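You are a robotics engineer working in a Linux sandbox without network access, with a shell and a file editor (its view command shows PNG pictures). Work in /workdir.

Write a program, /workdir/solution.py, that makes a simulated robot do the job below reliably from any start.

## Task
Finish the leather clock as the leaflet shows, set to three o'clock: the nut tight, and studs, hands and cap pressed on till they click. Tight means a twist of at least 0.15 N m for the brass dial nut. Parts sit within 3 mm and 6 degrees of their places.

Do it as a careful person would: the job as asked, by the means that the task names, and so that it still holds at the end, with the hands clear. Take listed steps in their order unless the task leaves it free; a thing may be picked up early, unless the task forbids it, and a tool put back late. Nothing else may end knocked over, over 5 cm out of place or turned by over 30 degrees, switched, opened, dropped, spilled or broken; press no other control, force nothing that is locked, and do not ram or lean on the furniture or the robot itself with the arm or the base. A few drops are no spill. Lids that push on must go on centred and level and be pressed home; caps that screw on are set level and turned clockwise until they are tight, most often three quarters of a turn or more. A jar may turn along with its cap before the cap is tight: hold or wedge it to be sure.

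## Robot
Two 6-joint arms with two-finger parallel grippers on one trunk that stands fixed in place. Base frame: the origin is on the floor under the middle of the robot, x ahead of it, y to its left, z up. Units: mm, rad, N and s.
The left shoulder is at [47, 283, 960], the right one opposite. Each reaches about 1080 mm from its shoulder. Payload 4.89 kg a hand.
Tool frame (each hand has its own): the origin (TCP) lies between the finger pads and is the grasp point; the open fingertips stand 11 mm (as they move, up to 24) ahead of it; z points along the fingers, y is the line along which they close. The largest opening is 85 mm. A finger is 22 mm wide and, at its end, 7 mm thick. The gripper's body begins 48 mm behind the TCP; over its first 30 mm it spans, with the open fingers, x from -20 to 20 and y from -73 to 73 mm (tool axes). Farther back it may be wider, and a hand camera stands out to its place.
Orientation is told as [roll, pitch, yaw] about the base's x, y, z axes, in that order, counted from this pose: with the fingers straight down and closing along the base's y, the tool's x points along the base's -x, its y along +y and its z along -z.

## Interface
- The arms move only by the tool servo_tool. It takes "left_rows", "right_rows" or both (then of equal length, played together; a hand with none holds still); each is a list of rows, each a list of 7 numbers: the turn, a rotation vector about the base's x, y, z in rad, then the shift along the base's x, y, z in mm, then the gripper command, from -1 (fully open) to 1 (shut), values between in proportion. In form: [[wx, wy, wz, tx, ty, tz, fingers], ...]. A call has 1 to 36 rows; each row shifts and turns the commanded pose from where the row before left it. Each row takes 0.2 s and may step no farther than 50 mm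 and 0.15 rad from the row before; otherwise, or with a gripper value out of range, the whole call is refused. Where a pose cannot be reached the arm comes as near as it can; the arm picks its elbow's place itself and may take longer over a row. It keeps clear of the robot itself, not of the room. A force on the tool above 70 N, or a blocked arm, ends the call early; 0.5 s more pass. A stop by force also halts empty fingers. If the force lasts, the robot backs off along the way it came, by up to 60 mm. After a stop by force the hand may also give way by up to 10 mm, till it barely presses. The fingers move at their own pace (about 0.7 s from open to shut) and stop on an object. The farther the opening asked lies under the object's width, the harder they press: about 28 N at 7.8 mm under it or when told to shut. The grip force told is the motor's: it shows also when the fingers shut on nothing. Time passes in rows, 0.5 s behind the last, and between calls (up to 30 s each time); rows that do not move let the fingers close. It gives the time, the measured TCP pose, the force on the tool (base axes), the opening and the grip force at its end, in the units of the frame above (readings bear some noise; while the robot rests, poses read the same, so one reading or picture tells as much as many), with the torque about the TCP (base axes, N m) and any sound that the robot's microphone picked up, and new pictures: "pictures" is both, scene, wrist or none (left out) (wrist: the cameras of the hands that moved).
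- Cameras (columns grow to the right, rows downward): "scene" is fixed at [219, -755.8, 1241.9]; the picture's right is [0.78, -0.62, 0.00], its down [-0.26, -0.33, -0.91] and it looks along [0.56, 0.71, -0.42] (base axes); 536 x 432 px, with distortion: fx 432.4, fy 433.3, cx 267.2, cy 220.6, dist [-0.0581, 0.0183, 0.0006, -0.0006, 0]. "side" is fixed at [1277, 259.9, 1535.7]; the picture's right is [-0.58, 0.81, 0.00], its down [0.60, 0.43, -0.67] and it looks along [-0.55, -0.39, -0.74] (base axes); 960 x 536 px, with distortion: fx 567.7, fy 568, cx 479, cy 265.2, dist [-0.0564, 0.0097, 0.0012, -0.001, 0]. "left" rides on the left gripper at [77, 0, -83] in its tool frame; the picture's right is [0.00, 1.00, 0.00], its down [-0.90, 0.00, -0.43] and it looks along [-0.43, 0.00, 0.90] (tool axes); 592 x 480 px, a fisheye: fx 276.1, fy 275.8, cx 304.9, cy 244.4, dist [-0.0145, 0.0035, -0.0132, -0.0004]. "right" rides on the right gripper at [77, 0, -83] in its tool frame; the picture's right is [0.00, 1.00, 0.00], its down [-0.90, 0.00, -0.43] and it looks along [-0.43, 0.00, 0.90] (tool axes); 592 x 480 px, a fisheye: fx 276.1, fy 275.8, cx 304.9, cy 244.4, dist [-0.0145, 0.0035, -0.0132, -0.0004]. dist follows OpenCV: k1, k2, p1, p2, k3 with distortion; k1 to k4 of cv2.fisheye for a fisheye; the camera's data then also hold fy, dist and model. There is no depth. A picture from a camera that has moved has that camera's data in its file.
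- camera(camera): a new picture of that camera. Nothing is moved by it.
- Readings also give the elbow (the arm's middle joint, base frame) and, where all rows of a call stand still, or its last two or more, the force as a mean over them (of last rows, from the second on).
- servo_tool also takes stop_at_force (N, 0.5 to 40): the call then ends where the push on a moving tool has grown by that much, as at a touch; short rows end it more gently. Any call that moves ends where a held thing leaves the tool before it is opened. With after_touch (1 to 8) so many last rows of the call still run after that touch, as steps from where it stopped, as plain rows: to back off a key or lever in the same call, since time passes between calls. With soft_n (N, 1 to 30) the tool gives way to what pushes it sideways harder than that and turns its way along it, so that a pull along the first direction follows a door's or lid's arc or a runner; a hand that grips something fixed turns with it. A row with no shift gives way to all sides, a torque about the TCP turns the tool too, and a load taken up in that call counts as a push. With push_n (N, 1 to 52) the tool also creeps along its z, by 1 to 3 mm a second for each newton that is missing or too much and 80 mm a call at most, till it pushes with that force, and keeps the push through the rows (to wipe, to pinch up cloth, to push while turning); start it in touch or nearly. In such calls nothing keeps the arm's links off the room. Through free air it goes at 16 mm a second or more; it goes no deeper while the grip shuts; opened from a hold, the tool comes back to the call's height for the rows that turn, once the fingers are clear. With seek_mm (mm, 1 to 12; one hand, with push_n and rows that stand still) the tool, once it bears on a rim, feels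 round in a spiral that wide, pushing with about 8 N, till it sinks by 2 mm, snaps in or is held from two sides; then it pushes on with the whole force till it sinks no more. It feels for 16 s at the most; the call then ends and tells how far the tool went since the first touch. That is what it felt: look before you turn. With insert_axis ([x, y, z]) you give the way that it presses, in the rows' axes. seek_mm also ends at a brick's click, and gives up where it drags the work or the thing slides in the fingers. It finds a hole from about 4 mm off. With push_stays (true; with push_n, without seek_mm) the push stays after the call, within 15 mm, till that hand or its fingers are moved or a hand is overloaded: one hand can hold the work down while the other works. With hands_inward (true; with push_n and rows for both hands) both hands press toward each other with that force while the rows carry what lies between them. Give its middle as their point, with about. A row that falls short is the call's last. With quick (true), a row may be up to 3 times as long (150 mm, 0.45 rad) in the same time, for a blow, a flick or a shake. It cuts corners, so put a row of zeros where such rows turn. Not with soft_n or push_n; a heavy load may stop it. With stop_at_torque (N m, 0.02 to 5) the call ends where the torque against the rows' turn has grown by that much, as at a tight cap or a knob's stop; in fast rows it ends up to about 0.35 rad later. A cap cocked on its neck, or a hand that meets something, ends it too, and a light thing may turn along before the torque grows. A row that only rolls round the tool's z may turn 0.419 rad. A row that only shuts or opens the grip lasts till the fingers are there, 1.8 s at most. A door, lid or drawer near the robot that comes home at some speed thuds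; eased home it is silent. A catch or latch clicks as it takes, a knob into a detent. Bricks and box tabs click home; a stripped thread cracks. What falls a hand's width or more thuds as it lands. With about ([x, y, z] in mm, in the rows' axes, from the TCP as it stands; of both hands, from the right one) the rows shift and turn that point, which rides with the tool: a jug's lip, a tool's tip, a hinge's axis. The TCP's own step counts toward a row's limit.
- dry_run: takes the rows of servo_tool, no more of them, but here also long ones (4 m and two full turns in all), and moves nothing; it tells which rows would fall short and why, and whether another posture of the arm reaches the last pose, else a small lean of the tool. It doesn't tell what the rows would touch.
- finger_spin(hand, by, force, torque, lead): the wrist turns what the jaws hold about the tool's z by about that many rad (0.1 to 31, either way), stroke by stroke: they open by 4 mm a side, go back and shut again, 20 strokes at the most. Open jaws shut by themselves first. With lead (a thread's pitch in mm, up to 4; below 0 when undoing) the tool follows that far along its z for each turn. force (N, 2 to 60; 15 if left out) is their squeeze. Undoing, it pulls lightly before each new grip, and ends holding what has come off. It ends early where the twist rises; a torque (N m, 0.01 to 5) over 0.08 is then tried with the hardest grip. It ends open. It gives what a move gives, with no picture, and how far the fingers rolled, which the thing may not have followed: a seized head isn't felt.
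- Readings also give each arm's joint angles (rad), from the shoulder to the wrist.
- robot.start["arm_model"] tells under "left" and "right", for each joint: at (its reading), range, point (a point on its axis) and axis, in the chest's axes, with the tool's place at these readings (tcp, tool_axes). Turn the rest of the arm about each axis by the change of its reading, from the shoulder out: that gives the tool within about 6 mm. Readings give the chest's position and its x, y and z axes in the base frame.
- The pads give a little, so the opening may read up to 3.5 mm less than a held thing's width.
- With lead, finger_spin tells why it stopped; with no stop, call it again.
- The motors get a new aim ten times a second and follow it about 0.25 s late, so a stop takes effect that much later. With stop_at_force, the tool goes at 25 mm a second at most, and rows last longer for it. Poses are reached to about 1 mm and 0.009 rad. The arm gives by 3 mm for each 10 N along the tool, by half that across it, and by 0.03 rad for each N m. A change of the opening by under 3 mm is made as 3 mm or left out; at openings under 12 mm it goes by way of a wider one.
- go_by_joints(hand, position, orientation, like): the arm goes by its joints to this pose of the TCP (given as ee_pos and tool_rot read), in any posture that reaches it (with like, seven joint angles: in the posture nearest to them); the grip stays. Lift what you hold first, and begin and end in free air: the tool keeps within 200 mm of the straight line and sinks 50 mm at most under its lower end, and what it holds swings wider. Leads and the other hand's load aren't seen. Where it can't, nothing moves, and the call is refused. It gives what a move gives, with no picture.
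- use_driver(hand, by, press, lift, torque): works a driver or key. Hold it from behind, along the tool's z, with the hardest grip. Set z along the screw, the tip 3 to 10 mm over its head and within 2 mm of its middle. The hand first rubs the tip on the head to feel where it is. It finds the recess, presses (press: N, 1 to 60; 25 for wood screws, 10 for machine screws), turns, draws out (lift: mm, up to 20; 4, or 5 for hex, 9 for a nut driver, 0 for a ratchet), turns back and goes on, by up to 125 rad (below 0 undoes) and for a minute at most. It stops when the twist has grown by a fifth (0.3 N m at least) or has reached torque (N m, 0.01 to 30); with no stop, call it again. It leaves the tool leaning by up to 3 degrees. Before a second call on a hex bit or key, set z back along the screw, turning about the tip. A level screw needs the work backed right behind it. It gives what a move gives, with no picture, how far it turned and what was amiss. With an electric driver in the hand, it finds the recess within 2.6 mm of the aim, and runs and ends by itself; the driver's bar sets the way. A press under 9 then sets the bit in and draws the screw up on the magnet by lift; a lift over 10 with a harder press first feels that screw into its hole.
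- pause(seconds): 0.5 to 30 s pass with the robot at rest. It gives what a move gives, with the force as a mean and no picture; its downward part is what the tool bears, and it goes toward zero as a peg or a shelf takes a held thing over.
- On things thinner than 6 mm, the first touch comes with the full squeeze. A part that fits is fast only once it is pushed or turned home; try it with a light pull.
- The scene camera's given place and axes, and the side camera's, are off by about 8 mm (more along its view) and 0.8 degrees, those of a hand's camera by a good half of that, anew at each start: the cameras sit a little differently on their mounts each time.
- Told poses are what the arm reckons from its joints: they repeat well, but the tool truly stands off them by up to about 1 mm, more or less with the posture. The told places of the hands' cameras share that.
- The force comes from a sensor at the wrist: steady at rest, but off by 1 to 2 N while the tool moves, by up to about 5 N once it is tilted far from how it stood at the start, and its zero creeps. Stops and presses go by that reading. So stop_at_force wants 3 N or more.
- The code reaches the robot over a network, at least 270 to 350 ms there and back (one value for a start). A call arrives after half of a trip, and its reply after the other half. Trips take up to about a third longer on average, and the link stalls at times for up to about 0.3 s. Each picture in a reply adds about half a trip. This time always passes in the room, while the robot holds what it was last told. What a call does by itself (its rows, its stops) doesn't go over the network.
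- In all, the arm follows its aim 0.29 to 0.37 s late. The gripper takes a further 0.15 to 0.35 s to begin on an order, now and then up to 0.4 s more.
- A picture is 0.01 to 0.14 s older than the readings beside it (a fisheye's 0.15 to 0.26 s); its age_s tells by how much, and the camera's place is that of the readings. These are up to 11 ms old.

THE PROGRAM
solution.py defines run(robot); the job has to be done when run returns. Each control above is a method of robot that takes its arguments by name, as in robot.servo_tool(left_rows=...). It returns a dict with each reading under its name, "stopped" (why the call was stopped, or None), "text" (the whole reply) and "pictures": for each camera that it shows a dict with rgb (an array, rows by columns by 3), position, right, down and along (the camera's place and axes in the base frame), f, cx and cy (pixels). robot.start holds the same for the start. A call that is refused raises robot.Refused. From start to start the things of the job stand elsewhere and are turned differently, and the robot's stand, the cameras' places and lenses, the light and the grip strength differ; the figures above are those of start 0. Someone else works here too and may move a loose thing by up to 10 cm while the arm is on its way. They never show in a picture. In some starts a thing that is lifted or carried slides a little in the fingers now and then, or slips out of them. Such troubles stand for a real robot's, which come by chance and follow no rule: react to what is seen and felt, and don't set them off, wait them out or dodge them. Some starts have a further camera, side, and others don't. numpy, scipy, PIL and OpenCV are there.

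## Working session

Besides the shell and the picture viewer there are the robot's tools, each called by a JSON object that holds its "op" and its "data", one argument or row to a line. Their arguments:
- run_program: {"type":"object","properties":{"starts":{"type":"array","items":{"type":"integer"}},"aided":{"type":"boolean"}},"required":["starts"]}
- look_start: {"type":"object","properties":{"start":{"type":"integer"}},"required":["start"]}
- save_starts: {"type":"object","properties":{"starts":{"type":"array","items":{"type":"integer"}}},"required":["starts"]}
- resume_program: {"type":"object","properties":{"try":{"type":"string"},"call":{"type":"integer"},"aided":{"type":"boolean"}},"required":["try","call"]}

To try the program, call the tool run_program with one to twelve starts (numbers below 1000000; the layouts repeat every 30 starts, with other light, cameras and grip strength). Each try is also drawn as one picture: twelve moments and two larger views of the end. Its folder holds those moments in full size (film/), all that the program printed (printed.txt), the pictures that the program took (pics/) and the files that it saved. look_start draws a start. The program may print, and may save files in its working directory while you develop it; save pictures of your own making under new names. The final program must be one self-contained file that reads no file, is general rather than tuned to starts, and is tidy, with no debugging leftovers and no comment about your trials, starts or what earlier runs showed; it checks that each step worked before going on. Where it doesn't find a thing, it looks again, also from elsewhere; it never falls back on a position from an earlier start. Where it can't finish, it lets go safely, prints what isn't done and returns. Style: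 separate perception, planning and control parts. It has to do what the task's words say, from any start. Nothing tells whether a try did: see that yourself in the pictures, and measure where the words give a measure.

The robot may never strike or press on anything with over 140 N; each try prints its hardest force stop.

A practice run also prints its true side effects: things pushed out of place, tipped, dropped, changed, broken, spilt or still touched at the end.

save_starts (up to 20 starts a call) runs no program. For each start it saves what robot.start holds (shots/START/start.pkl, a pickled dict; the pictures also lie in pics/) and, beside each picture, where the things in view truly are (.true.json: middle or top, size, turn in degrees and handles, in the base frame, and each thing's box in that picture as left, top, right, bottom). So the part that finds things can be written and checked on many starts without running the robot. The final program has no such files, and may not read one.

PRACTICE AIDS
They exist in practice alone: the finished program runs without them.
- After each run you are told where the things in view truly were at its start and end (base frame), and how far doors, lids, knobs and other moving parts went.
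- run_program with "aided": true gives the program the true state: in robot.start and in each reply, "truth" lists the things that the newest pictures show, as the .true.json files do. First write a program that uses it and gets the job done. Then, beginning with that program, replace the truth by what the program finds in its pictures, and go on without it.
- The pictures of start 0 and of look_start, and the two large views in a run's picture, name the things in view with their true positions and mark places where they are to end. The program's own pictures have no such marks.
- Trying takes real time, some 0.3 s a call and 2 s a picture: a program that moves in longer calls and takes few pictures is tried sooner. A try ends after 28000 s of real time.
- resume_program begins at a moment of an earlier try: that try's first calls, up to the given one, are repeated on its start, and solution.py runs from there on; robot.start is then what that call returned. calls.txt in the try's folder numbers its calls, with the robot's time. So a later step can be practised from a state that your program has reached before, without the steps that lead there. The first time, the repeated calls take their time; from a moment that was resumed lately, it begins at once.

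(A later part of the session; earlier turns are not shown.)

```bash
cd /workdir; cat src/c2_parts.py
```

```text
def attitudes(tilt, bearings, spins=(0,), span=360):
    return [about(2, np.radians(b)) @ about(1, np.radians(tilt)) @ about(2, np.radians(spin))
            for b in np.arange(bearings) * span / bearings for spin in spins]


class Shape:
    """A kind of part as points on its faces and edges. Its origin is the middle of the face that seats, z points up."""

    def __init__(self, name, count, profile, guesses, rests, wall, square=False, blade=None, step=1.3):
        self.name, self.count, self.square, self.blade, self.step = name, count, square, blade, step
        self.guesses, self.rests, self.wall = np.array(guesses), np.radians(rests), wall
        self.radius = max(r for r, _, _ in profile)
        self.top, self.pin = max(z for _, z, _ in profile), -min(z for _, z, _ in profile)
        self.face_rows, self.edge_rows = [], []
        self.add_body(np.array(profile, float))
        if blade:
            self.add_blade(np.array(blade, float))
        faces, edges = np.vstack(self.face_rows).astype(np.float32), np.vstack(self.edge_rows).astype(np.float32)
        self.points, self.normals, self.areas, self.material = faces[:, :3], faces[:, 3:6], faces[:, 6], faces[:, 7].astype(int)
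        self.marks, self.tangents, self.sides = np.vstack([self.points, edges[:, :3]]), edges[:, 3:6], (edges[:, 6:9], edges[:, 9:])
        self.creased = (self.sides[0] * self.sides[1]).sum(1) < 0.88
        self.middle = np.array([0, 0, self.top / 2])
        self.reach = np.linalg.norm(self.points - self.middle, axis=1).max()

    def shares(self, length, scale=1.0):
        count = int(np.ceil(length / self.step / scale))
        return (np.arange(count)[:, None] + 0.5) / max(count, 1)

    def add_edge(self, first, last, one_side, other_side):
        shares = self.shares(np.linalg.norm(last - first), 1.6)
        rest = np.r_[(last - first) / max(len(shares), 1), one_side, other_side]
        self.edge_rows.append(np.c_[first + shares * (last - first), np.tile(rest, (len(shares), 1))])

    def add_body(self, profile):
        slopes = unit(np.diff(profile[:, :2], axis=0))
        for i, (first, second) in enumerate(zip(profile, profile[1:])):
            sides = 4 if self.square and second[2] == BLACK else 8 if first[0] < 3 and second[0] < 3 else 16
            half = np.tan(np.pi / sides)
            length = np.linalg.norm((second - first)[:2])
            for angle in np.arange(sides) * 2 * np.pi / sides:
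                out, across = heading(angle), heading(angle + np.pi / 2)
                normal, beside, before = (slopes[k, 0] * UP - slopes[k, 1] * heading(a)
                                          for k, a in ((i, angle), (i, angle + 2 * np.pi / sides), (i - 1, angle)))
                self.add_edge(*(r * (out + half * across) + z * UP for r, z, _ in (first, second)), normal, beside)
                self.add_edge(*(first[0] * (out + k * across) + first[1] * UP for k in (-half, half)), normal, before)
                for r, z, _ in first + self.shares(length) * (second - first):
                    along = (2 * self.shares(2 * r * half) - 1) * half
                    normals = normal + (sides > 4) * -slopes[i, 1] * along * across
                    area = 2 * r * half * length / len(along) / len(self.shares(length))
                    self.face_rows.append(np.c_[r * (out + along * across) + z * UP, unit(normals), np.full((len(along), 2), (area, second[2]))])

    def add_blade(self, outline):
        for x in np.arange(self.radius + self.step / 2, outline[-1, 0], self.step):
            half = np.interp(x, *outline.T)
            ys = (2 * self.shares(2 * half)[:, 0] - 1) * half
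            self.face_rows += [[[x, y, z, 0, 0, up, 2 * half / len(ys) * self.step, BLACK]] for y in ys for z, up in ((1.5, 1), (0, -1))]
        for first, second in zip(outline, outline[1:]):
            for side in (-1, 1):
                self.add_edge(*(np.array([x, side * y, 0.75]) for x, y in (first, second)), UP, -UP)


def ring_profile(inner, outer, height, material):
    return [(r, z, material) for r, z in ((inner, height), (outer, height), (outer, 0), (inner, 0), (inner, height))]


def hand_shape(name, hub, hole, blade):
    guesses = attitudes(0, 72) + attitudes(180, 72)
    guesses += [about(2, b) @ R for b in np.radians(np.arange(0, 360, 6)) for R in (about(1, 0.4), about(1, -0.5))]
    return Shape(name, 1, ring_profile(hole, hub, 8, BLACK), guesses, [0], (0, 8), blade=blade)


def ring_shape(name, hole, radius, height, material, step):
    return Shape(name, 1, ring_profile(hole, radius, height, material), attitudes(0, 1) + attitudes(25, 8), [0],
                 (0, height), step=step)


PIN = [(2.4, -6.8, SILVER), (1.25, -8, SILVER), (0, -8, SILVER)]
TURQUOISE = Shape(
    "turquoise stud", 1,
    [(0, 13.5, TEAL), (3.5, 13.1, TEAL), (7, 11.3, TEAL), (9.3, 8.5, TEAL), (11, 8.2, SILVER), (11, 0, SILVER), (2.4, 0, SILVER)] + PIN,
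    attitudes(0, 1) + attitudes(40, 12) + attitudes(90, 16) + attitudes(147, 12) + attitudes(180, 1), [0, 39.4, 90], (0, 8.2))
PYRAMID = Shape(
    "pyramid stud", 3, [(0, 13, BLACK), (9, 8, BLACK), (9, 0, BLACK), (2.4, 0, BLACK)] + PIN,
    attitudes(0, 8, span=90) + attitudes(20, 8, (0, 30, 60)) + attitudes(46, 24, (0, 45)) + attitudes(90, 24) + attitudes(151, 24),
    [0, 45.9, 90], (0, 8), square=True)
ROUND = Shape(
    "round stud", 8, [(0, 12, SILVER), (3, 12, SILVER), (6.4, 11.1, SILVER), (8, 9.3, SILVER), (8, 0, SILVER), (2.4, 0, SILVER)] + PIN,
    attitudes(0, 1) + attitudes(50, 16) + attitudes(90, 24) + attitudes(130, 16) + attitudes(166, 6), [90, 0, 49.8], (0, 9.3), step=1.1)
ROSETTE = ring_shape("rosette", 5.3, 26.2, 8, RED, 2.2)
NUT = ring_shape("nut", 5, 13.5, 9, BRASS, 1.5)
HOUR_HAND = hand_shape("hour hand", 8.5, 3.5, [(9, 2), (31, 2), (39, 6.2), (54, 0)])
MINUTE_HAND = hand_shape("minute hand", 7.5, 2.5, [(8, 2), (46, 2), (54, 6), (72, 0)])
CAP = Shape("cap", 1, [(0, 12, BRASS), (3, 11.5, BRASS), (5.3, 10, BRASS), (6.5, 7.5, BRASS), (6.5, 0, BRASS), (1.4, 0, BRASS)],
            attitudes(0, 1) + attitudes(90, 16) + attitudes(150, 8), [0, 90], (0, 7.5), step=1.0)
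SHAPES = (TURQUOISE, PYRAMID, ROUND, ROSETTE, NUT, HOUR_HAND, MINUTE_HAND, CAP)


class Part:
    def __init__(self, shape, pose, score=0.0, fill=1.0):
        self.shape, self.pose, self.score, self.fill, self.merit = shape, pose, score, fill, score

    @property
    def middle(self):
        return self.pose.apply(self.shape.middle)

    @property
    def points(self):
        return self.pose.apply(self.shape.points)

    @property
    def tilt(self):
        return np.arccos(np.clip(self.pose.R[2, 2], -1, 1))


def edge_field(rgb):
    """The direction of the edges as a doubled angle, so that both senses agree; longest on an edge's crest."""
    light = blur(np.log(rgb + 20), 0.8)
    slope = np.gradient(light, axis=0) + 1j * np.gradient(light, axis=1)
    doubled = -(slope ** 2).mean(-1)
    doubled /= cv2.dilate(np.abs(doubled).astype(np.float32), disc(3)) + EDGE_FLOOR ** 2
    return np.dstack([doubled.real, doubled.imag])


EDGE_FLOOR, EDGE_WORTH, PIN_WORTH, USUAL_BONUS = 0.03, 2.0, 2.0, 0.08


class Fitter:
    """Fits a kind of part to what several pictures show around one place."""
    CELL = 0.75

    def __init__(self, shape, place, views, bench, relief, others=(), leeway=9.0):
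        self.shape, self.shifts = shape, int(leeway / (2 * self.CELL))
        self.floor, self.support = bench.sunk, bench.swollen
        self.half = int(1.15 * shape.reach / (2 * self.CELL)) + 5
        size = 2 * (2 * (self.half + self.shifts) + 1)
        steps = (np.arange(size) - (size - 1) / 2) * self.CELL
        self.place = np.array(place, float)
        grid = level_grid(place[0] + steps, place[1] + steps, place[2])
        materials, layer = np.unique(shape.material, return_inverse=True)
        self.layer = np.r_[layer, np.full(len(shape.tangents), len(materials))]
        self.corner, self.crops, self.strange = grid[0, 0], [], []
        for view in views:
            looks, seen = view.sample(grid, bench.materials(view))
            trust = (seen & ~relief.hides(grid, view.pose.p) & ~self.taken(others, view.pose.p, size)).astype(np.float32)[..., None]
            layers = [np.dstack([looks[..., m], np.ones_like(trust)]) for m in materials] + [edge_field(view.sample(grid)[0])]
            self.strange.append(np.minimum(looks[..., [SILVER, BRASS, RED, TEAL]].sum(-1) + ramp(looks[..., BLACK], 0.6, 1), 1) * trust[..., 0])
            self.crops.append((view.pose.p, np.array([blur(layer * trust, 0.7) for layer in layers])))

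    def taken(self, others, eye, size):
        """The cells of a crop that other parts fill."""
        mask = np.zeros((size, size), np.uint8)
        for other in others:
            rays = other.points - eye
            cells = np.round((eye + rays * (self.corner[2] - eye[2]) / rays[:, 2:] - self.corner)[:, :2] / self.CELL).astype(int)
            mask[tuple(cells[((cells >= 0) & (cells < size)).all(1)].T)] = 1
        return cv2.dilate(mask, disc(2)) > 0

    def outline(self, middles, axes, eye):
        """For poses: where each of the shape's marks falls in a crop, and what the two channels of its layer count there."""
        shape, axes = self.shape, axes.astype(np.float32)
        sight = unit(eye - middles).astype(np.float32)
        own = np.einsum("bi,bij->bj", sight, axes)
        facing = own @ shape.normals.T
        area = shape.areas * np.maximum(facing, 0) / sight[:, 2:]
        mirrored = 2 * facing * (axes[:, 2] @ shape.normals.T) - sight[:, 2:]
        shows = np.where(shape.material == SILVER, ramp(mirrored, -0.35, 0.45), np.float32(1))
        one, other = (own @ side.T > 0 for side in shape.sides)
        along = axes @ shape.tangents.T
        x, y = (along[:, i] - along[:, 2] * (sight[:, i] / sight[:, 2])[:, None] for i in (0, 1))
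        worth = EDGE_WORTH * np.where(shape.creased, one | other, one ^ other) / (np.hypot(x, y) + np.float32(1e-6))
        weights = np.array([np.c_[2 * area * shows, worth * (x * x - y * y)], np.c_[-area * shows * shows, worth * 2 * x * y]])
        if shape.pin:
            below = shape.marks[:, 2] < 0
            x, y, z = shape.marks[below].T
            x, y = (c - z * (own[:, i] / (own[:, 2] + np.float32(1e-6)))[:, None] for i, c in enumerate((x, y)))
            clear = ramp((np.maximum(np.abs(x), np.abs(y)) if shape.square else np.hypot(x, y)) - shape.radius, -0.5, 0.5)
            in_front = (own[:, 2:] < 0) * np.where(shape.square, PIN_WORTH, np.nonzero(below)[0] >= len(shape.points))
            weights[..., below] *= PIN_WORTH * clear + in_front * (1 - clear)
        rays = axes @ (shape.marks - shape.middle).T.astype(np.float32) + (middles - eye)[..., None].astype(np.float32)
        cells = rays[:, :2] * (np.float32(self.corner[2] - eye[2]) / rays[:, 2:]) + (eye - self.corner)[:2, None].astype(np.float32)
        return cells / np.float32(self.CELL), weights

    def scores(self, middles, axes):
        """The area that each pose explains less the area that speaks against it, and the area that is in sight."""
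        gain, in_sight, faces = 0.0, 0.0, len(self.shape.points)
        for eye, layers in self.crops:
            cells, weights = self.outline(middles, axes, eye)
            size = layers.shape[1]
            rows = np.clip(cells[:, 0], 0, size - 1) + (self.layer * size).astype(np.float32)
            found = cv2.remap(layers.reshape(-1, size, 2), np.ascontiguousarray(cells[:, 1]), rows, cv2.INTER_LINEAR)
            second = weights[1] * found[..., 1]
            gain, in_sight = gain + (weights[0] * found[..., 0] + second).sum(1), in_sight - second[:, :faces].sum(1)
        return gain / len(self.crops), in_sight / len(self.crops)

    def crowding(self, part):
        """The share of the band around a fit that is not bare bench either."""
        shares = []
        for (eye, _), strange in zip(self.crops, self.strange):
            own = self.taken([part], eye, len(strange)).astype(np.uint8)
            band = cv2.dilate(own, disc(6)) > cv2.dilate(own, disc(1))
            shares.append(strange[band].sum() / (band.sum() + 1))
        return np.mean(shares)

    def unrest(self, middles, axes):
        """How far poses float above the bench or sink into it."""
        points = (self.shape.points[::3] - self.shape.middle) @ np.swapaxes(axes, 1, 2) + middles[:, None]
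        return (np.maximum((self.floor.at(points) - points[..., 2]).max(1) + 0.1, 0)
                + np.maximum((points[..., 2] - self.support.at(points)).min(1) - 0.5, 0))

    def resting(self, axes, level):
        return level + 0.2 - (axes[:, 2] @ (self.shape.points - self.shape.middle).T).min(1)

    def first_guesses(self, levels, count):
        """The best of the usual attitudes, each at its best shift."""
        axes = np.concatenate([self.shape.guesses] * len(levels))
        middles = np.tile(self.place, (len(axes), 1))
        middles[:, 2] = self.resting(axes, np.repeat(levels, len(self.shape.guesses)))
        width, total = 2 * self.half + 1, 0.0
        for eye, layers in self.crops:
            cells, weights = self.outline(middles, axes, eye)
            cells = np.clip(np.round((cells - 0.5) / 2).astype(np.int32) - self.shifts, 0, width - 1)
            bins = ((np.arange(len(axes))[:, None] * len(layers) + self.layer) * width + cells[:, 0]) * width + cells[:, 1]
            coarse = np.array([cv2.resize(layer, None, fx=0.5, fy=0.5, interpolation=cv2.INTER_AREA) for layer in layers])
            for channel in (0, 1):
                templates = np.bincount(bins.ravel(), weights[channel].ravel(), len(axes) * len(layers) * width ** 2).astype(np.float32)
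                windows = sliding_window_view(coarse[..., channel], (2 * self.shifts + 1,) * 2, (1, 2))
                total = total + templates.reshape(len(axes), -1) @ windows.reshape(len(layers) * width ** 2, -1)
        shifts = np.stack(np.unravel_index(total.argmax(1), (2 * self.shifts + 1,) * 2), 1)
        middles[:, :2] += (shifts - self.shifts) * 2 * self.CELL
        order = np.argsort(np.minimum(self.unrest(middles, axes), 4) * 2 - total.max(1) / len(self.crops))
        chosen = [order[np.abs(axes[order, 2, 2] - np.cos(self.shape.rests[0])).round(2).argmin()]]
        for i in order[:12 * count]:
            if len(chosen) < count and all(np.abs(axes[i] - axes[j])[:, 0 if self.shape.blade else 2].max() > 0.4 for j in chosen):
                chosen.append(i)
        return [(middles[i], axes[i]) for i in chosen]

    def refine(self, middle, axes, spread, rounds=9):
        """Improves a pose by sampling around it; the spread is for its place (mm) and its turns about the room's axes."""
        rng = np.random.default_rng(0)
        spread = np.array(spread, float) * np.r_[1, 1, 1, np.full(3, 1 / self.shape.reach)]
        ranks = np.log(10.5 / np.arange(1, 11))
        for _ in range(rounds):
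            steps = rng.normal(size=(20, 6)) * spread
            steps = np.vstack([steps, -steps])
            middles, turned = middle + steps[:, :3], turn(steps[:, 3:]) @ axes
            best = steps[np.argsort(1.5 * self.unrest(middles, turned) ** 2 - self.scores(middles, turned)[0])[:10]]
            step = ranks @ best / ranks.sum()
            middle, axes = middle + step[:3], turn(step[3:]) @ axes
            spread = 0.5 * spread + 0.45 * np.sqrt(ranks @ best ** 2 / ranks.sum())
        gain, most = self.scores(middle[None], axes[None])
        score = gain[0] - 1.5 * self.unrest(middle[None], axes[None])[0] ** 2
        return Part(self.shape, Pose(middle - axes @ self.shape.middle, axes), score, score / (most[0] + 10))

    def settled(self, part):
        """The same fit in the nearest attitude that rests on flat ground, where that explains the pictures as well."""
        tilt = self.shape.rests[np.abs(self.shape.rests - part.tilt).argmin()]
        if abs(tilt - part.tilt) > 0.3:
            return part
        axis = part.pose.R[:, 2]
        axes = turn(unit(np.cross(UP, axis)) * (tilt - part.tilt)) @ part.pose.R
        if self.shape.square and tilt > 0:
            axes = axes @ about(2, wrap(bearing(axes[2]), np.pi / 2))
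        lowest = part.points[part.points[:, 2].argmin()]
        height = self.resting(axes[None], self.support.at(lowest))[0]
        steady = self.refine(np.r_[part.middle[:2], height], axes, (0.7, 0.7, 0, 0, 0, 1.5), 7)
        flat = np.ptp(self.support.at(part.points)) < 1
        return steady if steady.score > (0.8 if flat else 0.93) * part.score else part

    def fit(self, tries=3):
        near = self.floor.at(self.place + level_grid(range(-9, 10, 3), range(-9, 10, 3), 0))
        levels = [level for level in np.unique(near) if abs(level + 8 - self.place[2]) < 14] or [self.place[2] - 8]
        parts = [self.refine(middle, axes, (1, 1, 1, 2.5, 2.5, 2)) for middle, axes in self.first_guesses(levels, tries)]
        usual = self.shape.rests[0]
        part = self.settled(max(parts, key=lambda part: part.score * (1 + USUAL_BONUS * (abs(part.tilt - usual) < 0.25))))
        part.merit = part.score * np.clip(part.fill / 0.7, 0, 1) * ramp(self.crowding(part), 0.65, 0.15)
        return part


def best_views(views, place, relief, count):
    """The views that show a place most steeply and closely."""
    patch = place + level_grid((-8, 0, 8), (-8, 0, 8), 0)
    worth = [np.mean(view.sample(patch)[1] & ~relief.hides(patch, view.pose.p)) / np.linalg.norm(view.pose.p - place) ** 2
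             for view in views]
    return [views[i] for i in np.argsort(worth)[::-1][:count] if worth[i] > 0]


def look_alikes(shape, looks, cell):
    """Cells where something of this kind may lie, the likeliest first."""
    own = looks[..., np.unique(shape.material[shape.points[:, 2] >= 0])].max(-1)
    own = blur(own - 0.6 * looks[..., SILVER] * (BLACK in shape.material), 0.55 * shape.radius / cell)
    peaks = np.argwhere((own >= cv2.dilate(own, disc(8 / cell))) & (own > 0.15))
    return peaks[np.argsort(-own[tuple(peaks.T)])]


def assign(fits, wanted):
    """The fits that together explain most, one to a place and no more of a kind than is wanted."""
    fits = sorted((part for part in fits if part.merit > 8), key=lambda part: -part.merit)
    slots = [shape for shape, count in wanted.items() for _ in range(count)]
    sites, table = [], np.zeros((len(fits), len(slots)))
    choice = {}
    for part in fits:
        site = next((i for i, first in enumerate(sites) if overlap(part, first)), len(sites))
        sites += [part] * (site == len(sites))
        for slot, shape in enumerate(slots):
            if shape is part.shape and not table[site, slot]:
                table[site, slot], choice[site, slot] = part.merit, part
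    return [choice[pair] for pair in zip(*linear_sum_assignment(table, maximize=True)) if pair in choice]


def overlap(part, other):
    return min(np.linalg.norm((a.points - b.middle)[:, :2], axis=1).min() / b.shape.radius for a, b in ((part, other), (other, part))) < 0.3


def find_parts(wanted, views, bench, relief, known=(), margin=70.0):
    """Searches the mat and the table around it for so many parts of each kind."""
    cell = 1.5
    grid = bench.pose.apply(level_grid(np.arange(-margin, MAT_DEPTH + margin, cell),
                                       np.arange(-MAT_HALF - margin, MAT_HALF + margin, cell), 0))
    grid[..., 2] = np.maximum(bench.sunk.at(grid), bench.table) + 7
    looks, weight = mean_over(views, [bench.materials(view) for view in views], grid, relief=relief)
    looks *= ramp(weight, 0, 0.2)[..., None]

    def fitted(shape, place, others):
        chosen = best_views(views, place, relief, 5)
        if not chosen:
            return Part(shape, Pose(place, np.eye(3)))
        part = Fitter(shape, place, chosen, bench, relief, others, 6.0).fit(2)
        part.merit *= ramp(bench.beyond_mat(part.middle), 1.1 * margin, 0.4 * margin)
        return part

    places = [(shape, grid[tuple(peak)]) for shape, count in wanted.items() if count
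              for peak in look_alikes(shape, looks, cell)[:shape.count + 8]]
    fits = [fitted(shape, place, known) for shape, place in places]
    found = assign(fits, wanted)
    for shape, place in places:
        near = [part for part in found if np.linalg.norm(part.points - place, axis=1).min() < shape.radius + 12
                and np.linalg.norm(part.middle - place) > part.shape.radius + 3]
        if near and not shape.blade:
            fits.append(fitted(shape, place, list(known) + near))
    return assign(fits, wanted)


def map_clutter(views, bench, parts):
    """Heights of what stands on the table around the mat and is none of the parts; big sheets lean back."""
    grid = level_grid(Relief.XS[::2], Relief.YS[::2], bench.table)
    strange = [np.minimum(bench.materials(view).sum(-1), 1) for view in views]
    low, high = (mean_over(views, strange, grid + rise * UP, 0.45)[0][..., 0] > 0.62 for rise in (3, 35))
    outside = (bench.beyond_mat(grid) > 6) & (grid[..., 0] > bench.table_edge + 15)
    own = Relief(np.zeros_like(bench.ground.heights))
    for part in parts:
        own.add_points(part.points)
    things = cv2.morphologyEx(((low | high) & outside & (own.grown(4).at(grid) == 0)).astype(np.uint8), cv2.MORPH_OPEN, disc(2))
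    things = cv2.morphologyEx(things, cv2.MORPH_CLOSE, disc(2))
    _, labels, stats, _ = cv2.connectedComponentsWithStats(things)
    behind_rail = bench.pose.inverse().apply(grid)[..., 0] > MAT_DEPTH + 15
    sheets = things * (stats[labels, 4] > 1500) * behind_rail * low
    depth = 2 * np.cumsum(np.maximum.accumulate(cv2.dilate(sheets.astype(np.uint8), disc(2)), 0), 0)
    heights = things * (bench.table + 41), (depth > 0) * (bench.table + np.clip(1.75 * depth + 5, 20, 245))
    return [cv2.resize(layer.astype(np.float32), None, fx=2, fy=2, interpolation=cv2.INTER_NEAREST) for layer in heights]
```

```bash
cd /workdir; cat dev/lib.py; echo ------; cat dev/t2.py; echo ------; cat dev/truth.py; echo -----; cat dev/find_test.py; cat dev/fd.sh
```

```text
import pickle,glob,os,time,sys
for _f in sorted(glob.glob('/workdir/src/[abc]*_*.py')): exec(compile(open(_f).read(),_f,'exec'))
sys.path.insert(0,'/workdir/dev')
from truth import things
np.set_printoptions(precision=2,suppress=True,linewidth=170)
IDENT=Pose(np.zeros(3),np.eye(3))
def survey_data(k):
    f=sorted(glob.glob('/workdir/runs/*_start%d/data.pkl'%k))[-1]
    D=pickle.load(open(f,'rb'))
    for d in D: d['view']=View(d['pic'],d['state'][d['side']+'_width'],IDENT)
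    cal={}
    for s in SIDES:
        cal[s]=calibrate([d['view'] for d in D if d['side']==s and d['tag'] in('cal','over')])
        for d in D:
            if d['side']==s and cal[s]: d['view'].set_mount(cal[s][0])
    return D,cal
def save(im,name='a'): cv2.imwrite('/workdir/v/%s.png'%name,np.clip(im,0,255).astype(np.uint8)[...,::-1] if im.ndim==3 else np.clip(im,0,255).astype(np.uint8))
def tile(ims,cols):
    ims=list(ims); h=max(i.shape[0] for i in ims); w=max(i.shape[1] for i in ims)
    ims=[np.pad(i if i.ndim==3 else np.dstack([i]*3),((0,h-i.shape[0]),(0,w-i.shape[1]),(0,0))) for i in ims]
    while len(ims)%cols: ims.append(ims[0]*0)
    return np.vstack([np.hstack(ims[i:i+cols]) for i in range(0,len(ims),cols)])
def mosaic0(views,xs,ys,z,p=8):
    G=level_grid(xs,ys,z); num=0;den=1e-12
    for v in views:
        c,ok=v.sample(G); d=v.pose.p-G; w=ok*(d[...,2]/np.linalg.norm(d,axis=-1))**p/(d[...,2]/200)**4
        num=num+c*w[...,None]; den=den+w
    return num/den[...,None]
KS=[1,2,3,5,7,9,11,13,14,15,17,22,26,27,28]
_CAL={}
def get(k):
    D,cal=survey_data(k)
    for s in SIDES:
        if cal[s] is None:
            vs=[d['view'] for d in D if d['side']==s and d['tag'] in('cal','survey')]
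            for n in range(1,5):
                cal[s]=calibrate(vs[n:7])
                if cal[s]: break
            for d in D:
                if d['side']==s and cal[s]: d['view'].set_mount(cal[s][0])
    return D,cal
def closeups(D):
    out={}
    for d in D:
        if d['tag']=='close': out.setdefault(tuple(d['thing']['centre']),[]).append(d)
    res=[]
    for c,ds in out.items():
        t0=ds[0]['thing']; t=min([t for t in ds[1]['truth'] if t['name']==t0['name']] or [t0],key=lambda t:np.linalg.norm(np.array(t['centre'])-c))
        res.append((t,[d['view'] for d in ds]))
    return res
def crop(v,c,half=22,s=3):
    c=np.array(c,float); R=frame(c-v.pose.p,np.array([0,-1.,0])); a=np.arange(-half,half,1/s)
    return v.sample(c+a[None,:,None]*R[:,0]+a[:,None,None]*R[:,1])[0]
def get(k):
    D,cal=pickle.load(open('/workdir/dev/cache%d.pkl'%k,'rb'))
    cal={s:(Pose(*cal[s][:2]),cal[s][2]) for s in SIDES}
    for d in D: d['view']=View(d['pic'],d['width'],cal[d['side']][0])
    return D,cal
def get(k):
    D,cal=pickle.load(open('/workdir/dev/cache%d.pkl'%k,'rb'))
    cal={s:(Pose(*cal[s][:2]),cal[s][2]) for s in SIDES}
    for d in D: d['view']=View(d['pic'],d['width'],cal[d['side']][0])
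    for s in SIDES:
        t=mat_tint([d['view'] for d in D if d['side']==s and d['tag']=='cal'],cal[s][1])
        for d in D:
            if d['side']==s: d['view'].tint=t
    return D,cal
NAMES={'round silver stud':ROUND,'black pyramid stud':PYRAMID,'short hour hand':HOUR_HAND,'leather rosette':ROSETTE,'brass dial nut':NUT,'turquoise stud':TURQUOISE}
def scene(k):
    D,cal=get(k); V=[d['view'] for d in D if d['tag']=='survey']
    B=Bench(find_mat(V,cal['left'][1][2]-30),V)
    return D,cal,V,B
def true_dial(d):
    t=[t for t in d['truth'] if t['name']=='leather clock dial']
    if not t: return None
    a=np.radians(t[0]['yaw']+90); return Dial(np.r_[t[0]['centre'][:2],773.4]-11*heading(a),a)
def bbox_centre(p):
    s=p.shape; return p.pose.apply((s.points.min(0)+s.points.max(0))/2)
def overlay(v,part,c,half=22,s=3):
    c=np.array(c,float); R=frame(c-v.pose.p,np.array([0,-1.,0])); im=np.ascontiguousarray(crop(v,c,half,s))
    P=part.points; n=part.shape.normals@part.pose.R.T; ray=P-v.pose.p
    q=(v.pose.p+ray*(((c-v.pose.p)@R[:,2])/(ray@R[:,2]))[:,None]-c)@R[:,:2]; q=((q+half)*s).astype(np.float32)
    z=part.shape.points[:,2]; x=part.shape.points[:,0]
    for m,col in (((z>=0)&(x<=part.shape.radius+.1),(255,0,0)),(z<0,(0,0,255)),(x>part.shape.radius+.1,(0,0,255))):
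        if m.any(): cv2.polylines(im,[np.round(cv2.convexHull(q[m])).astype(np.int32)],True,col,1)
    return im
------
import time,pickle
def swing(h,goal,quick=False,**kw):
    s=h.pose
    q0,_=joints_for(h.side,s.p,s.R); q1,room=joints_for(h.side,goal.p,goal.R)
    if room<0.05: print('ROOM',room,q1)
    t=np.linspace(0,1,90)[1:,None]
    Rs=tool_axes_for(h.side,q0+t*(q1-q0)); ps=s.p+t*(goal.p-s.p)
    out=[];last=s
    for i in range(len(t)):
        if i==len(t)-1 or np.linalg.norm(turn_between(last.R,Rs[i+1]))>.14 or np.linalg.norm(ps[i+1]-last.p)>44:
            last=Pose(ps[i],Rs[i]); out.append(last)
    h.follow(out,**kw)
def viewpoint(h,eye,target,spin=None,shaft=None):
    s,b,g=[a.ravel() for a in np.meshgrid(np.radians(np.arange(0,360,15)),np.radians(np.arange(-20,21,10)),np.radians(np.arange(-30,31,10)))]
    R=frame(np.array(target,float)-eye,-heading(s))@about(1,b)@about(0,g)
    p=eye-R@CAMERA_MOUNT.p
    q,room=joints_for(h.side,p,R); q0,_=joints_for(h.side,h.pose.p,h.pose.R)
    cost=(b/.3)**2+(g/.5)**2+(.5*np.abs(q-q0).max(1) if spin is None else 3*np.abs(q[:,5]-spin))+100*(room<.15)
    if shaft is not None:
        tips=p[:,None]+np.einsum('nij,kj->nki',R,np.array([[11,56,11],[-11,56,11],[11,-56,11],[-11,-56,11.]]))
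        near=np.linalg.norm((p-shaft)[:,:2],axis=1)<110
        cost=cost+100*(tips[...,2].min(1)<np.where(near|(p[:,1]>300),825,790))
    i=cost.argmin()
    return None if cost[i]>50 else Pose(p[i],R[i])
def run(robot):
    H={s:Hand(robot,s) for s in SIDES}; data=[]; tm=np.zeros(3)
    PARK={'right':Pose([430,-520,1010],DOWNWARD),'left':Pose([430,520,1010],DOWNWARD)}
    def shot(h,pose,tag):
        if pose is None: print('none',tag); return
        t0=time.time(); s0=h.reading['time_s']; swing(h,pose); t1=time.time()
        r=robot.camera(camera=h.side); t2=time.time(); tm[:]+=[t1-t0,t2-t1,1]
        data.append(dict(tag=tag,side=h.side,pic=r['pictures'][h.side],truth=r.get('truth'),state={k:v for k,v in h.reading.items() if k.startswith(h.side)}))
        return r
    d=[t for t in robot.start['truth'] if t['name']=='leather clock dial'][0]
    c=np.array([*d['centre'][:2],773.5])-11*heading(np.radians(d['yaw']+90))
    ALL=[t for t in robot.start['truth'] if t is not d]
    swing(H['left'],PARK['left'])
    for side,sg in (('right',-1),('left',1)):
        h=H[side]; base=np.array([60,420*sg,0]); u=unit((c-base)*[1,1,0]); v=np.cross(UP,u)*-sg
        shot(h,viewpoint(h,np.array([720,sg*120,1130]),[760,sg*120,740],0),'over')
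        for du,dv,spin in ((-130,0,0),(-40,110,0.3),(-60,-90,-1.3),(-60,60,1.3),(-20,-20,2.6)):
            shot(h,viewpoint(h,c+du*u+dv*v+UP*185,c,spin),'cal')
        ys=np.array([15,145,275,405])*sg-65*(sg<0)*1-(-35 if sg>0 else 0)
        for x,yy in ((920,ys),(715,ys[::-1])):
            for y in yy: shot(h,viewpoint(h,np.array([x,y,975.]),[x,y,740],2.6),'survey')
        P=[t for t in ALL if (t['centre'][1]>0)==(sg>0)]
        P.sort(key=lambda t:np.arctan2(t['centre'][0]-800,-sg*(t['centre'][1]-sg*200)))
        for t in P:
            tg=np.array(t['centre'],float); a0=bearing(tg-base)
            h.follow([Pose([*h.pose.p[:2],max(h.pose.p[2],875)],h.pose.R)]) if h.pose.p[2]<870 else 0
            for j,a in enumerate((np.pi,np.pi/3,-np.pi/3)):
                for hh in (150,170,195):
                    v=viewpoint(h,tg+70*heading(a0+a)+UP*hh,tg,None,c)
                    if v is not None: break
                if v is None: print('none'); continue
                if j==0 or np.linalg.norm(turn_between(h.pose.R,v.R))>.8:
                    if j: h.follow([Pose([*h.pose.p[:2],max(h.pose.p[2],875)],h.pose.R)])
                    swing(h,Pose([*v.p[:2],max(v.p[2],875)],v.R))
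                shot(h,v,'close'); data[-1]['thing']=t
        h.follow([h.pose.shifted(UP*70)])
        swing(h,PARK[side])
    pickle.dump(data,open('data.pkl','wb')); print(tm.round(),h.reading['time_s'])
------
import json,glob,numpy as np
def things(k):
    out={}
    for f in glob.glob('/workdir/shots/%d/pics/*.true.json'%(k%30)):
        for t in json.load(open(f))['things']:
            out[(t['name'],tuple(t['centre']))]=t
    return list(out.values())
if __name__=='__main__':
  for k in range(30):
    T=things(k); d=[t for t in T if 'dial' in t['name'] and 'nut' not in t['name']][0]
    P=np.array([t['centre'] for t in T])
    odd=['%s(%d,%d,z%d,t%d)'%(t['name'].split()[-2][:4]+t['name'].split()[-1][:1],*t['centre'][:2],t['foot_top_z'][0]-d['foot_top_z'][0],t['tilt']) for t in T if (t['tilt'] not in (0,90) or abs(t['foot_top_z'][0]-d['foot_top_z'][0])>2)]
    print(k,len(T),d['centre'],d['yaw'],'x',P[:,0].min(),P[:,0].max(),'y',P[:,1].min(),P[:,1].max(),' '.join(odd))
-----
exec(open('/workdir/dev/lib.py').read())
for k in [int(a) for a in sys.argv[1:]]:
    D,cal,V,B=scene(k); t0=time.time()
    S=[d for d in D if d['tag']=='survey']; dial=[true_dial(x) for x in S if true_dial(x)][-1]
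    B.clutter,B.sheets=map_clutter(V,B,[])
    rel=Relief(np.maximum(B.ground.heights,B.sheets)); dial.draw(rel); rel=rel.grown(2)
    F=find_parts({s:s.count for s in SHAPES},V,B,rel); dt=time.time()-t0
    B.clutter=np.maximum(*map_clutter(V,B,F))
    T=[t for t in things(k) if t['name'] in NAMES]; out=[]
    for t in T:
        c=[p for p in F if p.shape is NAMES[t['name']]]; p=min(c,key=lambda p:np.linalg.norm(bbox_centre(p)-t['centre'])) if c else None
        if p is None or np.linalg.norm(bbox_centre(p)-t['centre'])>5: out.append(('MISS',t['name'],t['centre']))
        elif abs(np.degrees(p.tilt)-t['tilt'])>15: out.append((t['name'][:7],t['tilt'],int(np.degrees(p.tilt))))
    print(k,len(F),'%.0fs'%dt,'minfill %.2f merit %d'%(min(p.fill for p in F),min(p.merit for p in F)),out,[(p.shape.name[:3],p.middle.round().tolist(),int(np.degrees(p.tilt)),round(float(p.fill),2)) for p in F if p.shape in(CAP,MINUTE_HAND)],flush=True)
    xs,ys=np.arange(1100.,560,-1.6),np.arange(560.,-620,-1.6); im=mosaic0(V,xs,ys,750).astype(np.float32); G=level_grid(xs,ys,0)
    h=Relief(B.clutter).at(G); im[...,0]+=(h>0)*50; im[...,2]+=np.clip(h-B.table-42,0,200)
    for p in F:
        q=np.c_[(560-p.points[:,1]),(1100-p.points[:,0])]/1.6; cv2.polylines(im,[cv2.convexHull(q.astype(np.int32))],True,(255,0,0),1); cv2.putText(im,'%s%.1f'%(p.shape.name[:2],p.fill),tuple((q.mean(0)+[8,0]).astype(int).tolist()),0,.35,(0,0,160),1)
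    save(im,'f%d'%k); pickle.dump(([(p.shape.name,p.pose.p,p.pose.R) for p in F],B.clutter),open('/tmp/found%d.pkl'%k,'wb'))
export OMP_NUM_THREADS=1 OPENBLAS_NUM_THREADS=1; python dev/find_test.py 1 2 3 5 7 9 11 13 & python dev/find_test.py 14 15 17 22 26 27 28; wait
```

View /workdir/start0/pics/000_side.png

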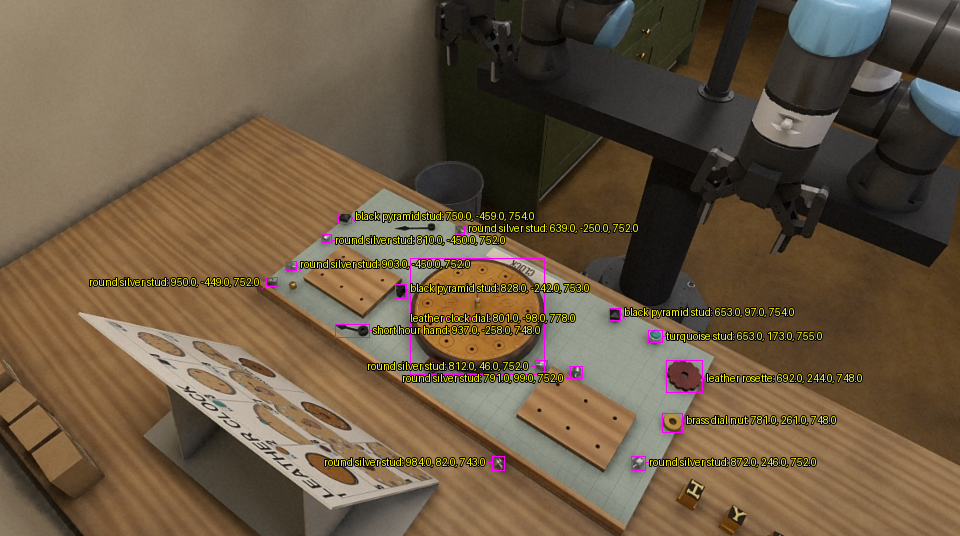

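```bash
cd /workdir; cat dev/base.py | head -150; ls -t runs | head -30
```

```text
import time, pickle
import numpy as np, cv2
from scipy.spatial.transform import Rotation as Rot
R0=np.diag([-1.,1,-1])
def rv(v): return Rot.from_rotvec(v).as_matrix()
def Rz(a): return rv([0,0,a])
def Ry(a): return rv([0,a,0])
def Rx(a): return rv([a,0,0])
def gw(w): return float(np.clip(1-2*w/85.,-1,1))
def tip(w): return 11+np.sqrt(57.5**2-(37-(85.4-w)/2)**2)-44
def frame(z,x):
    z=np.array(z,float); z/=np.linalg.norm(z); x=np.array(x,float); x=x-z*(x@z); x/=np.linalg.norm(x)
    return np.c_[x,np.cross(z,x),z]
class Arm:
    def __init__(s,robot,side):
        s.robot,s.side=robot,side; s.r=robot.start; s.g=gw(s.r[side+'_width']) if abs(s.r[side+'_grip_force'])<5 else 1.; s.sync(); s.f0=np.zeros(3)
    def sync(s): s.cp,s.cR=s.p,s.R
    @property
    def p(s): return np.array(s.r[s.side+'_ee_pos'],float)
    @property
    def R(s): return Rot.from_euler('xyz',s.r[s.side+'_tool_rot']).as_matrix()@R0
    def show(s,tag=''):
        if getattr(s,'quiet',0) and not s.r['stopped'] and not s.r.get('heard'): return
        print(s.side,tag,np.round(s.cp,1),'->',s.p,'rot err %.4f'%np.linalg.norm(Rot.from_matrix(s.cR@s.R.T).as_rotvec()),'F',s.r[s.side+'_force'],'M',s.r[s.side+'_moment'],'w',s.r[s.side+'_width'],s.r[s.side+'_grip_force'],s.r['stopped'],'t',s.r['time_s'],{k:v for k,v in s.r.items() if not k.startswith(('left_','right_','chest','truth','pictures','text','time_s','stopped','arm_model','left j','right j'))})
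    def go(s,p=None,R=None,g=None,step=40,rstep=.14,hold=0,**kw):
        R=s.cR if R is None else R; p=s.cp if p is None else np.array(p,float)
        if g is not None: s.g=g
        d=p-s.cp; w=Rot.from_matrix(R@s.cR.T).as_rotvec()
        n=int(max(1,np.ceil(np.linalg.norm(d)/step),np.ceil(np.linalg.norm(w)/rstep)))
        rows=[list(w/n)+list(d/n)+[s.g]]*n+[[0]*6+[s.g]]*hold
        s.cp,s.cR=p,R
        while rows:
            s.r=s.robot.servo_tool(**{s.side+'_rows':[[float(x) for x in r] for r in rows[:36]]},**kw); rows=rows[36:]
            s.show('go')
            if s.r['stopped']: s.sync(); break
        if not kw and np.linalg.norm(np.array(s.r[s.side+'_force'])-s.f0)<2: s.cp=s.cp+.4*(s.p-s.cp)
        return s.r
    def grip(s,w): return s.go(g=gw(w))
    def shot(s,name,cam=None):
        r=s.robot.camera(camera=cam or s.side)
        pic=r['pictures'][cam or s.side]
        r=dict(r); r['state']={k:v for k,v in s.robot.pause(seconds=.5).items()}
        pickle.dump(r,open(name+'.pkl','wb'))
        cv2.imwrite(name+'.png',pic['rgb'][...,::-1])
        return r
    def fine(s,p,tol=.3):
        p=np.array(p,float)
        for i in range(5):
            e=p-s.p
            if np.linalg.norm(e[:2])<tol: break
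            s.go(s.cp+e*[1,1,0],hold=1)
    def true(s):
        pic=s.robot.camera(camera=s.side)['pictures'][s.side]
        Rc=np.array([pic['right'],pic['down'],pic['along']]).T
        M=np.array([[0,1,0],[-.9028,0,-.43],[-.43,0,.9028]]).T
        Rt=Rc@M.T
        return np.array(pic['position'])-Rt@[76.9,0,-83.3]
    def align(s,p):
        e=s.p-s.true(); print('offset',e.round(2)); s.fine(np.array([p[0],p[1],0])+e); return e
    def still(s,n=2,**kw):
        s.r=s.robot.servo_tool(**{s.side+'_rows':[[0.]*6+[s.g]]*n},**kw); s.sync(); s.show('still'); print('   ',[l for l in s.r['text'].split('\n') if not l.startswith(('left','right','chest'))])
018_start28
018_start11
018_start9
018_start2
018_start3
018_start5
018_start15
018_start14
018_start26
018_start17
018_start1
018_start27
017_start0
016_start28
016_start7
016_start13
016_start22
015_start0
014_start0
013_start0
012_start0
011_start0
010_start0
009_start0
008_start0
007_start0
006_start0
005_start0
004_start0
003_start0
```

```bash
cd /workdir; python dev/truth.py
```

```text
0 16 [801.0, -98.0, 778.0] -90.0 x 639.0 984.0 y -459.0 261.0 silvs(984,82,z-9,t90)
1 16 [822.0, -131.0, 778.0] -92.0 x 634.0 975.0 y -465.0 220.0 turqs(859,20,z-8,t40)
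2 16 [814.0, -65.0, 778.0] -89.0 x 644.0 949.0 y -381.0 328.0 silvs(658,-110,z-3,t90) pyras(865,-196,z-4,t151) silvs(727,328,z-13,t130)
3 16 [803.0, -56.0, 778.0] -88.0 x 622.0 947.0 y -386.0 227.0 silvs(622,-243,z-17,t50) hourh(633,-145,z-11,t40)
4 16 [810.0, -104.0, 778.0] 88.0 x 609.0 940.0 y -529.0 218.0 leatr(614,-17,z-11,t15) silvs(654,-369,z-3,t90) pyras(940,68,z-4,t151) pyras(733,-529,z-15,t46)
5 16 [792.0, -28.0, 778.0] -90.0 x 614.0 989.0 y -384.0 270.0 leatr(614,49,z-10,t20) silvs(976,235,z-9,t90) pyras(989,176,z-15,t46)
6 16 [802.0, 9.0, 778.0] -91.0 x 631.0 931.0 y -339.0 361.0 pyras(848,342,z-4,t151) hourh(631,-38,z-9,t22)
7 16 [806.0, 66.0, 778.0] -91.0 x 610.0 964.0 y -301.0 417.0 turqs(846,384,z-9,t40) silvs(792,346,z0,t180) hourh(610,65,z-9,t0)
8 16 [796.0, -43.0, 778.0] -87.0 x 634.0 935.0 y -414.0 316.0 
9 16 [801.0, 7.0, 778.0] -90.0 x 618.0 949.0 y -348.0 404.0 turqs(868,404,z-14,t147) silvs(850,-133,z-2,t166) silvs(700,356,z-3,t90) silvs(837,390,z-10,t90)
10 16 [811.0, 31.0, 778.0] -86.0 x 678.0 967.0 y -335.0 389.0 pyras(822,153,z-5,t156) silvs(834,-118,z-3,t90)
11 16 [821.0, -39.0, 778.0] -92.0 x 680.0 985.0 y -437.0 383.0 pyras(828,-430,z-9,t90) silvs(985,383,z-12,t90) pyras(774,-437,z-13,t151)
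12 16 [853.0, -123.0, 778.0] 89.0 x 643.0 964.0 y -452.0 229.0 pyras(828,155,z-6,t46)
13 16 [801.0, -43.0, 778.0] -90.0 x 611.0 899.0 y -439.0 366.0 silvs(612,-302,z-10,t90) pyras(682,-439,z-9,t90) silvs(611,-238,z-10,t90) silvs(899,366,z-15,t50)
14 16 [806.0, -132.0, 778.0] -93.0 x 623.0 967.0 y -526.0 220.0 leatr(623,-65,z-11,t14) silvs(786,-513,z-9,t90) silvs(849,-514,z-13,t130) hourh(871,-526,z-9,t10)
15 16 [816.0, -34.0, 778.0] -91.0 x 609.0 965.0 y -379.0 302.0 turqs(609,143,z-9,t180) silvs(625,131,z-11,t90)
16 16 [724.0, 13.0, 778.0] -88.0 x 653.0 928.0 y -297.0 394.0 pyras(803,226,z-6,t46) pyras(816,-291,z-4,t151)
17 16 [853.0, -55.0, 778.0] -176.0 x 621.0 960.0 y -385.0 287.0 pyras(621,-84,z-15,t46) pyras(895,-322,z4,t0)
18 16 [791.0, -29.0, 778.0] -91.0 x 627.0 940.0 y -382.0 336.0 
19 16 [801.0, 7.0, 778.0] -90.0 x 649.0 986.0 y -352.0 390.0 leatr(788,390,z-12,t13) pyras(822,160,z-6,t37) silvs(986,-48,z-10,t90)
20 16 [794.0, 12.0, 778.0] -90.0 x 636.0 992.0 y -401.0 361.0 pyras(703,-401,z-13,t151) silvs(992,99,z-9,t90)
21 16 [809.0, 52.0, 778.0] -92.0 x 642.0 959.0 y -318.0 397.0 pyras(874,-270,z-6,t46)
22 16 [818.0, -147.0, 778.0] -89.0 x 629.0 972.0 y -554.0 225.0 leatr(748,225,z-12,t18) pyras(940,-554,z-13,t151) dialn(629,36,z-10,t24)
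23 16 [853.0, -22.0, 778.0] 5.0 x 659.0 976.0 y -393.0 313.0 pyras(789,-285,z-4,t151)
24 16 [830.0, -53.0, 778.0] -91.0 x 657.0 986.0 y -409.0 313.0 pyras(893,-187,z-4,t151)
25 16 [808.0, -7.0, 778.0] -91.0 x 588.0 945.0 y -355.0 318.0 silvs(621,-34,z-9,t90) pyras(588,-230,z-13,t151)
26 16 [798.0, 21.0, 778.0] -91.0 x 592.0 978.0 y -302.0 366.0 pyras(789,-151,z-5,t48) silvs(978,-63,z-9,t90) pyras(592,-83,z-13,t151)
27 16 [801.0, -43.0, 778.0] -90.0 x 621.0 990.0 y -382.0 318.0 turqs(990,76,z-9,t0) silvs(789,141,z-2,t166) dialn(621,167,z-12,t35)
28 16 [830.0, -58.0, 778.0] 9.0 x 600.0 979.0 y -356.0 366.0 turqs(843,366,z-13,t161) pyras(600,-277,z-13,t151) silvs(750,355,z-10,t90) silvs(979,147,z-10,t90) silvs(793,-252,z0,t180)
29 16 [756.0, -153.0, 778.0] -177.0 x 603.0 972.0 y -464.0 274.0 turqs(791,216,z-7,t40) silvs(603,93,z-10,t90)
```

```bash
cd /workdir; for f in e8 e9 e12; do echo "== $f"; cat dev/$f.py | head -70; done
```

```text
== e8
def brief(r):
    return [l for l in r['text'].split('\n') if not l.startswith(('left_j','right','chest','left_e','left_t'))]
def run(robot):
    L=Arm(robot,'left')
    for i in range(3):
        L.r=robot.finger_spin(hand='left',by=8,force=30,torque=.25,lead=1.0); L.sync(); print(L.p,brief(L.r))
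        print([ (t['name'],t.get('centre'),t.get('yaw')) for t in L.r.get('truth',[]) if 'nut' in t['name'] or 'dial' in t['name'] or 'rose' in t['name']])
        if L.r['stopped']: break
    L.shot('spinx')
== e9
def run(robot):
    R=Arm(robot,'right'); L=Arm(robot,'left'); R.quiet=L.quiet=1
    c=np.array([790.1,-97.5,773.5])
    L.go(L.cp+[0,0,100]); L.go([500,450,1000],R0)
    def pick(A,p,yaw,w0,z,w):
        Rm=Rz(np.radians(yaw))@R0
        A.go([*p,860],Rm,gw(w0)); A.shot('pre%d'%w); A.go([*p,z+tip(w)],step=15,hold=1); A.align(p); A.grip(0); A.shot('g%d'%w); print('width',A.r[A.side+'_width']); A.go([*p,860])
    def down(A,zmin,fmax,st=1.5):
        f0=A.r[A.side+'_force'][2]
        while A.cp[2]>zmin:
            A.go(A.cp+[0,0,-st],hold=2,pictures='none')
            print(' z',A.p, 'F',A.r[A.side+'_force'],A.r.get('heard'))
            if A.r[A.side+'_force'][2]-f0>fmax or A.r.get('heard'): break
    pick(R,[928,-236],-70,30,745.5,17)
    R.go([c[0],c[1],860],Rz(-np.pi/2)@R0); R.go([c[0],c[1],c[2]+43+2+tip(17)],hold=1); R.align(c); R.shot('hour_above')
    R.go([c[0],c[1],c[2]+28+2+tip(17)],step=4,stop_at_force=4,hold=1)
    down(R,c[2]+12+tip(17),20); R.shot('hour_in'); R.grip(30); R.go([c[0],c[1],860]); R.shot('hour_done')
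== e12
def run(robot):
    R=Arm(robot,'right') if 0 else None
    robot.start=robot.pause(seconds=.5)
    R=Arm(robot,'right'); R.quiet=1
    c=np.array([790.1,-97.5,773.5])
    def pick(A,p,yaw,w0,z,w):
        Rm=Rz(np.radians(yaw))@R0
        A.go([*p,860],Rm,gw(w0)); A.go([*p,z+tip(w)],step=15,hold=1); A.align(p); A.grip(0); A.shot('g%d'%w); print('width',A.r[A.side+'_width']); A.go([*p,880])
    def down(A,n,fmax,st=1.5):
        for i in range(n):
            A.r=robot.servo_tool(**{A.side+'_rows':[[0,0,0,0,0,-st,A.g],[0,0,0,0,0,0,A.g],[0,0,0,0,0,0,A.g]]})
            print(' z',A.p, 'F',A.r[A.side+'_force'],A.r.get('heard'))
            if A.r[A.side+'_force'][2]>fmax or A.r.get('heard'): break
        h=A.r.get('heard')
        A.r=robot.servo_tool(**{A.side+'_rows':[[0,0,0,0,0,A.r[A.side+'_force'][2]/2.2,A.g],[0,0,0,0,0,0,A.g],[0,0,0,0,0,0,A.g]]}); A.sync(); print(' rel',A.p,A.r[A.side+'_force'])
        return h
    pick(R,[663.7,-304.2],-54.4,30,745.5,15)
    R.go([c[0],c[1],880],R0); R.go([c[0],c[1],c[2]+43+2+tip(15)],hold=1); R.align(c); R.shot('min_above')
    R.go([c[0],c[1],c[2]+30+2+tip(15)],step=4,stop_at_force=4,hold=1)
    h=down(R,12,12); R.shot('min_in'); R.grip(28); R.go([c[0],c[1],860]); R.shot('min_set')
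    R.grip(6); R.go([c[0],c[1],840],hold=1); R.align(c); print(R.r['right_width']); R.go([c[0],c[1],834],hold=1)
    down(R,14,36); R.go([c[0],c[1],860]); R.grip(30); R.shot('min_done')
    pick(R,[933,-412.3],0,26,745.5,12)
    R.go([c[0],c[1],880],R0); R.go([c[0],c[1],c[2]+43+2+tip(12)],hold=1); R.align(c); R.shot('cap_above')
    h=down(R,14,12); R.shot('cap_in'); R.grip(26); R.go([c[0],c[1],860]); R.shot('cap_set')
    R.grip(0); R.go([c[0],c[1],850],hold=1); R.align(c); 
    down(R,16,36); R.go([c[0],c[1],860]); R.grip(30); R.shot('cap_done')
    R.go([c[0]-20,c[1],840],Ry(np.radians(-50))@R0); R.shot('side')
```

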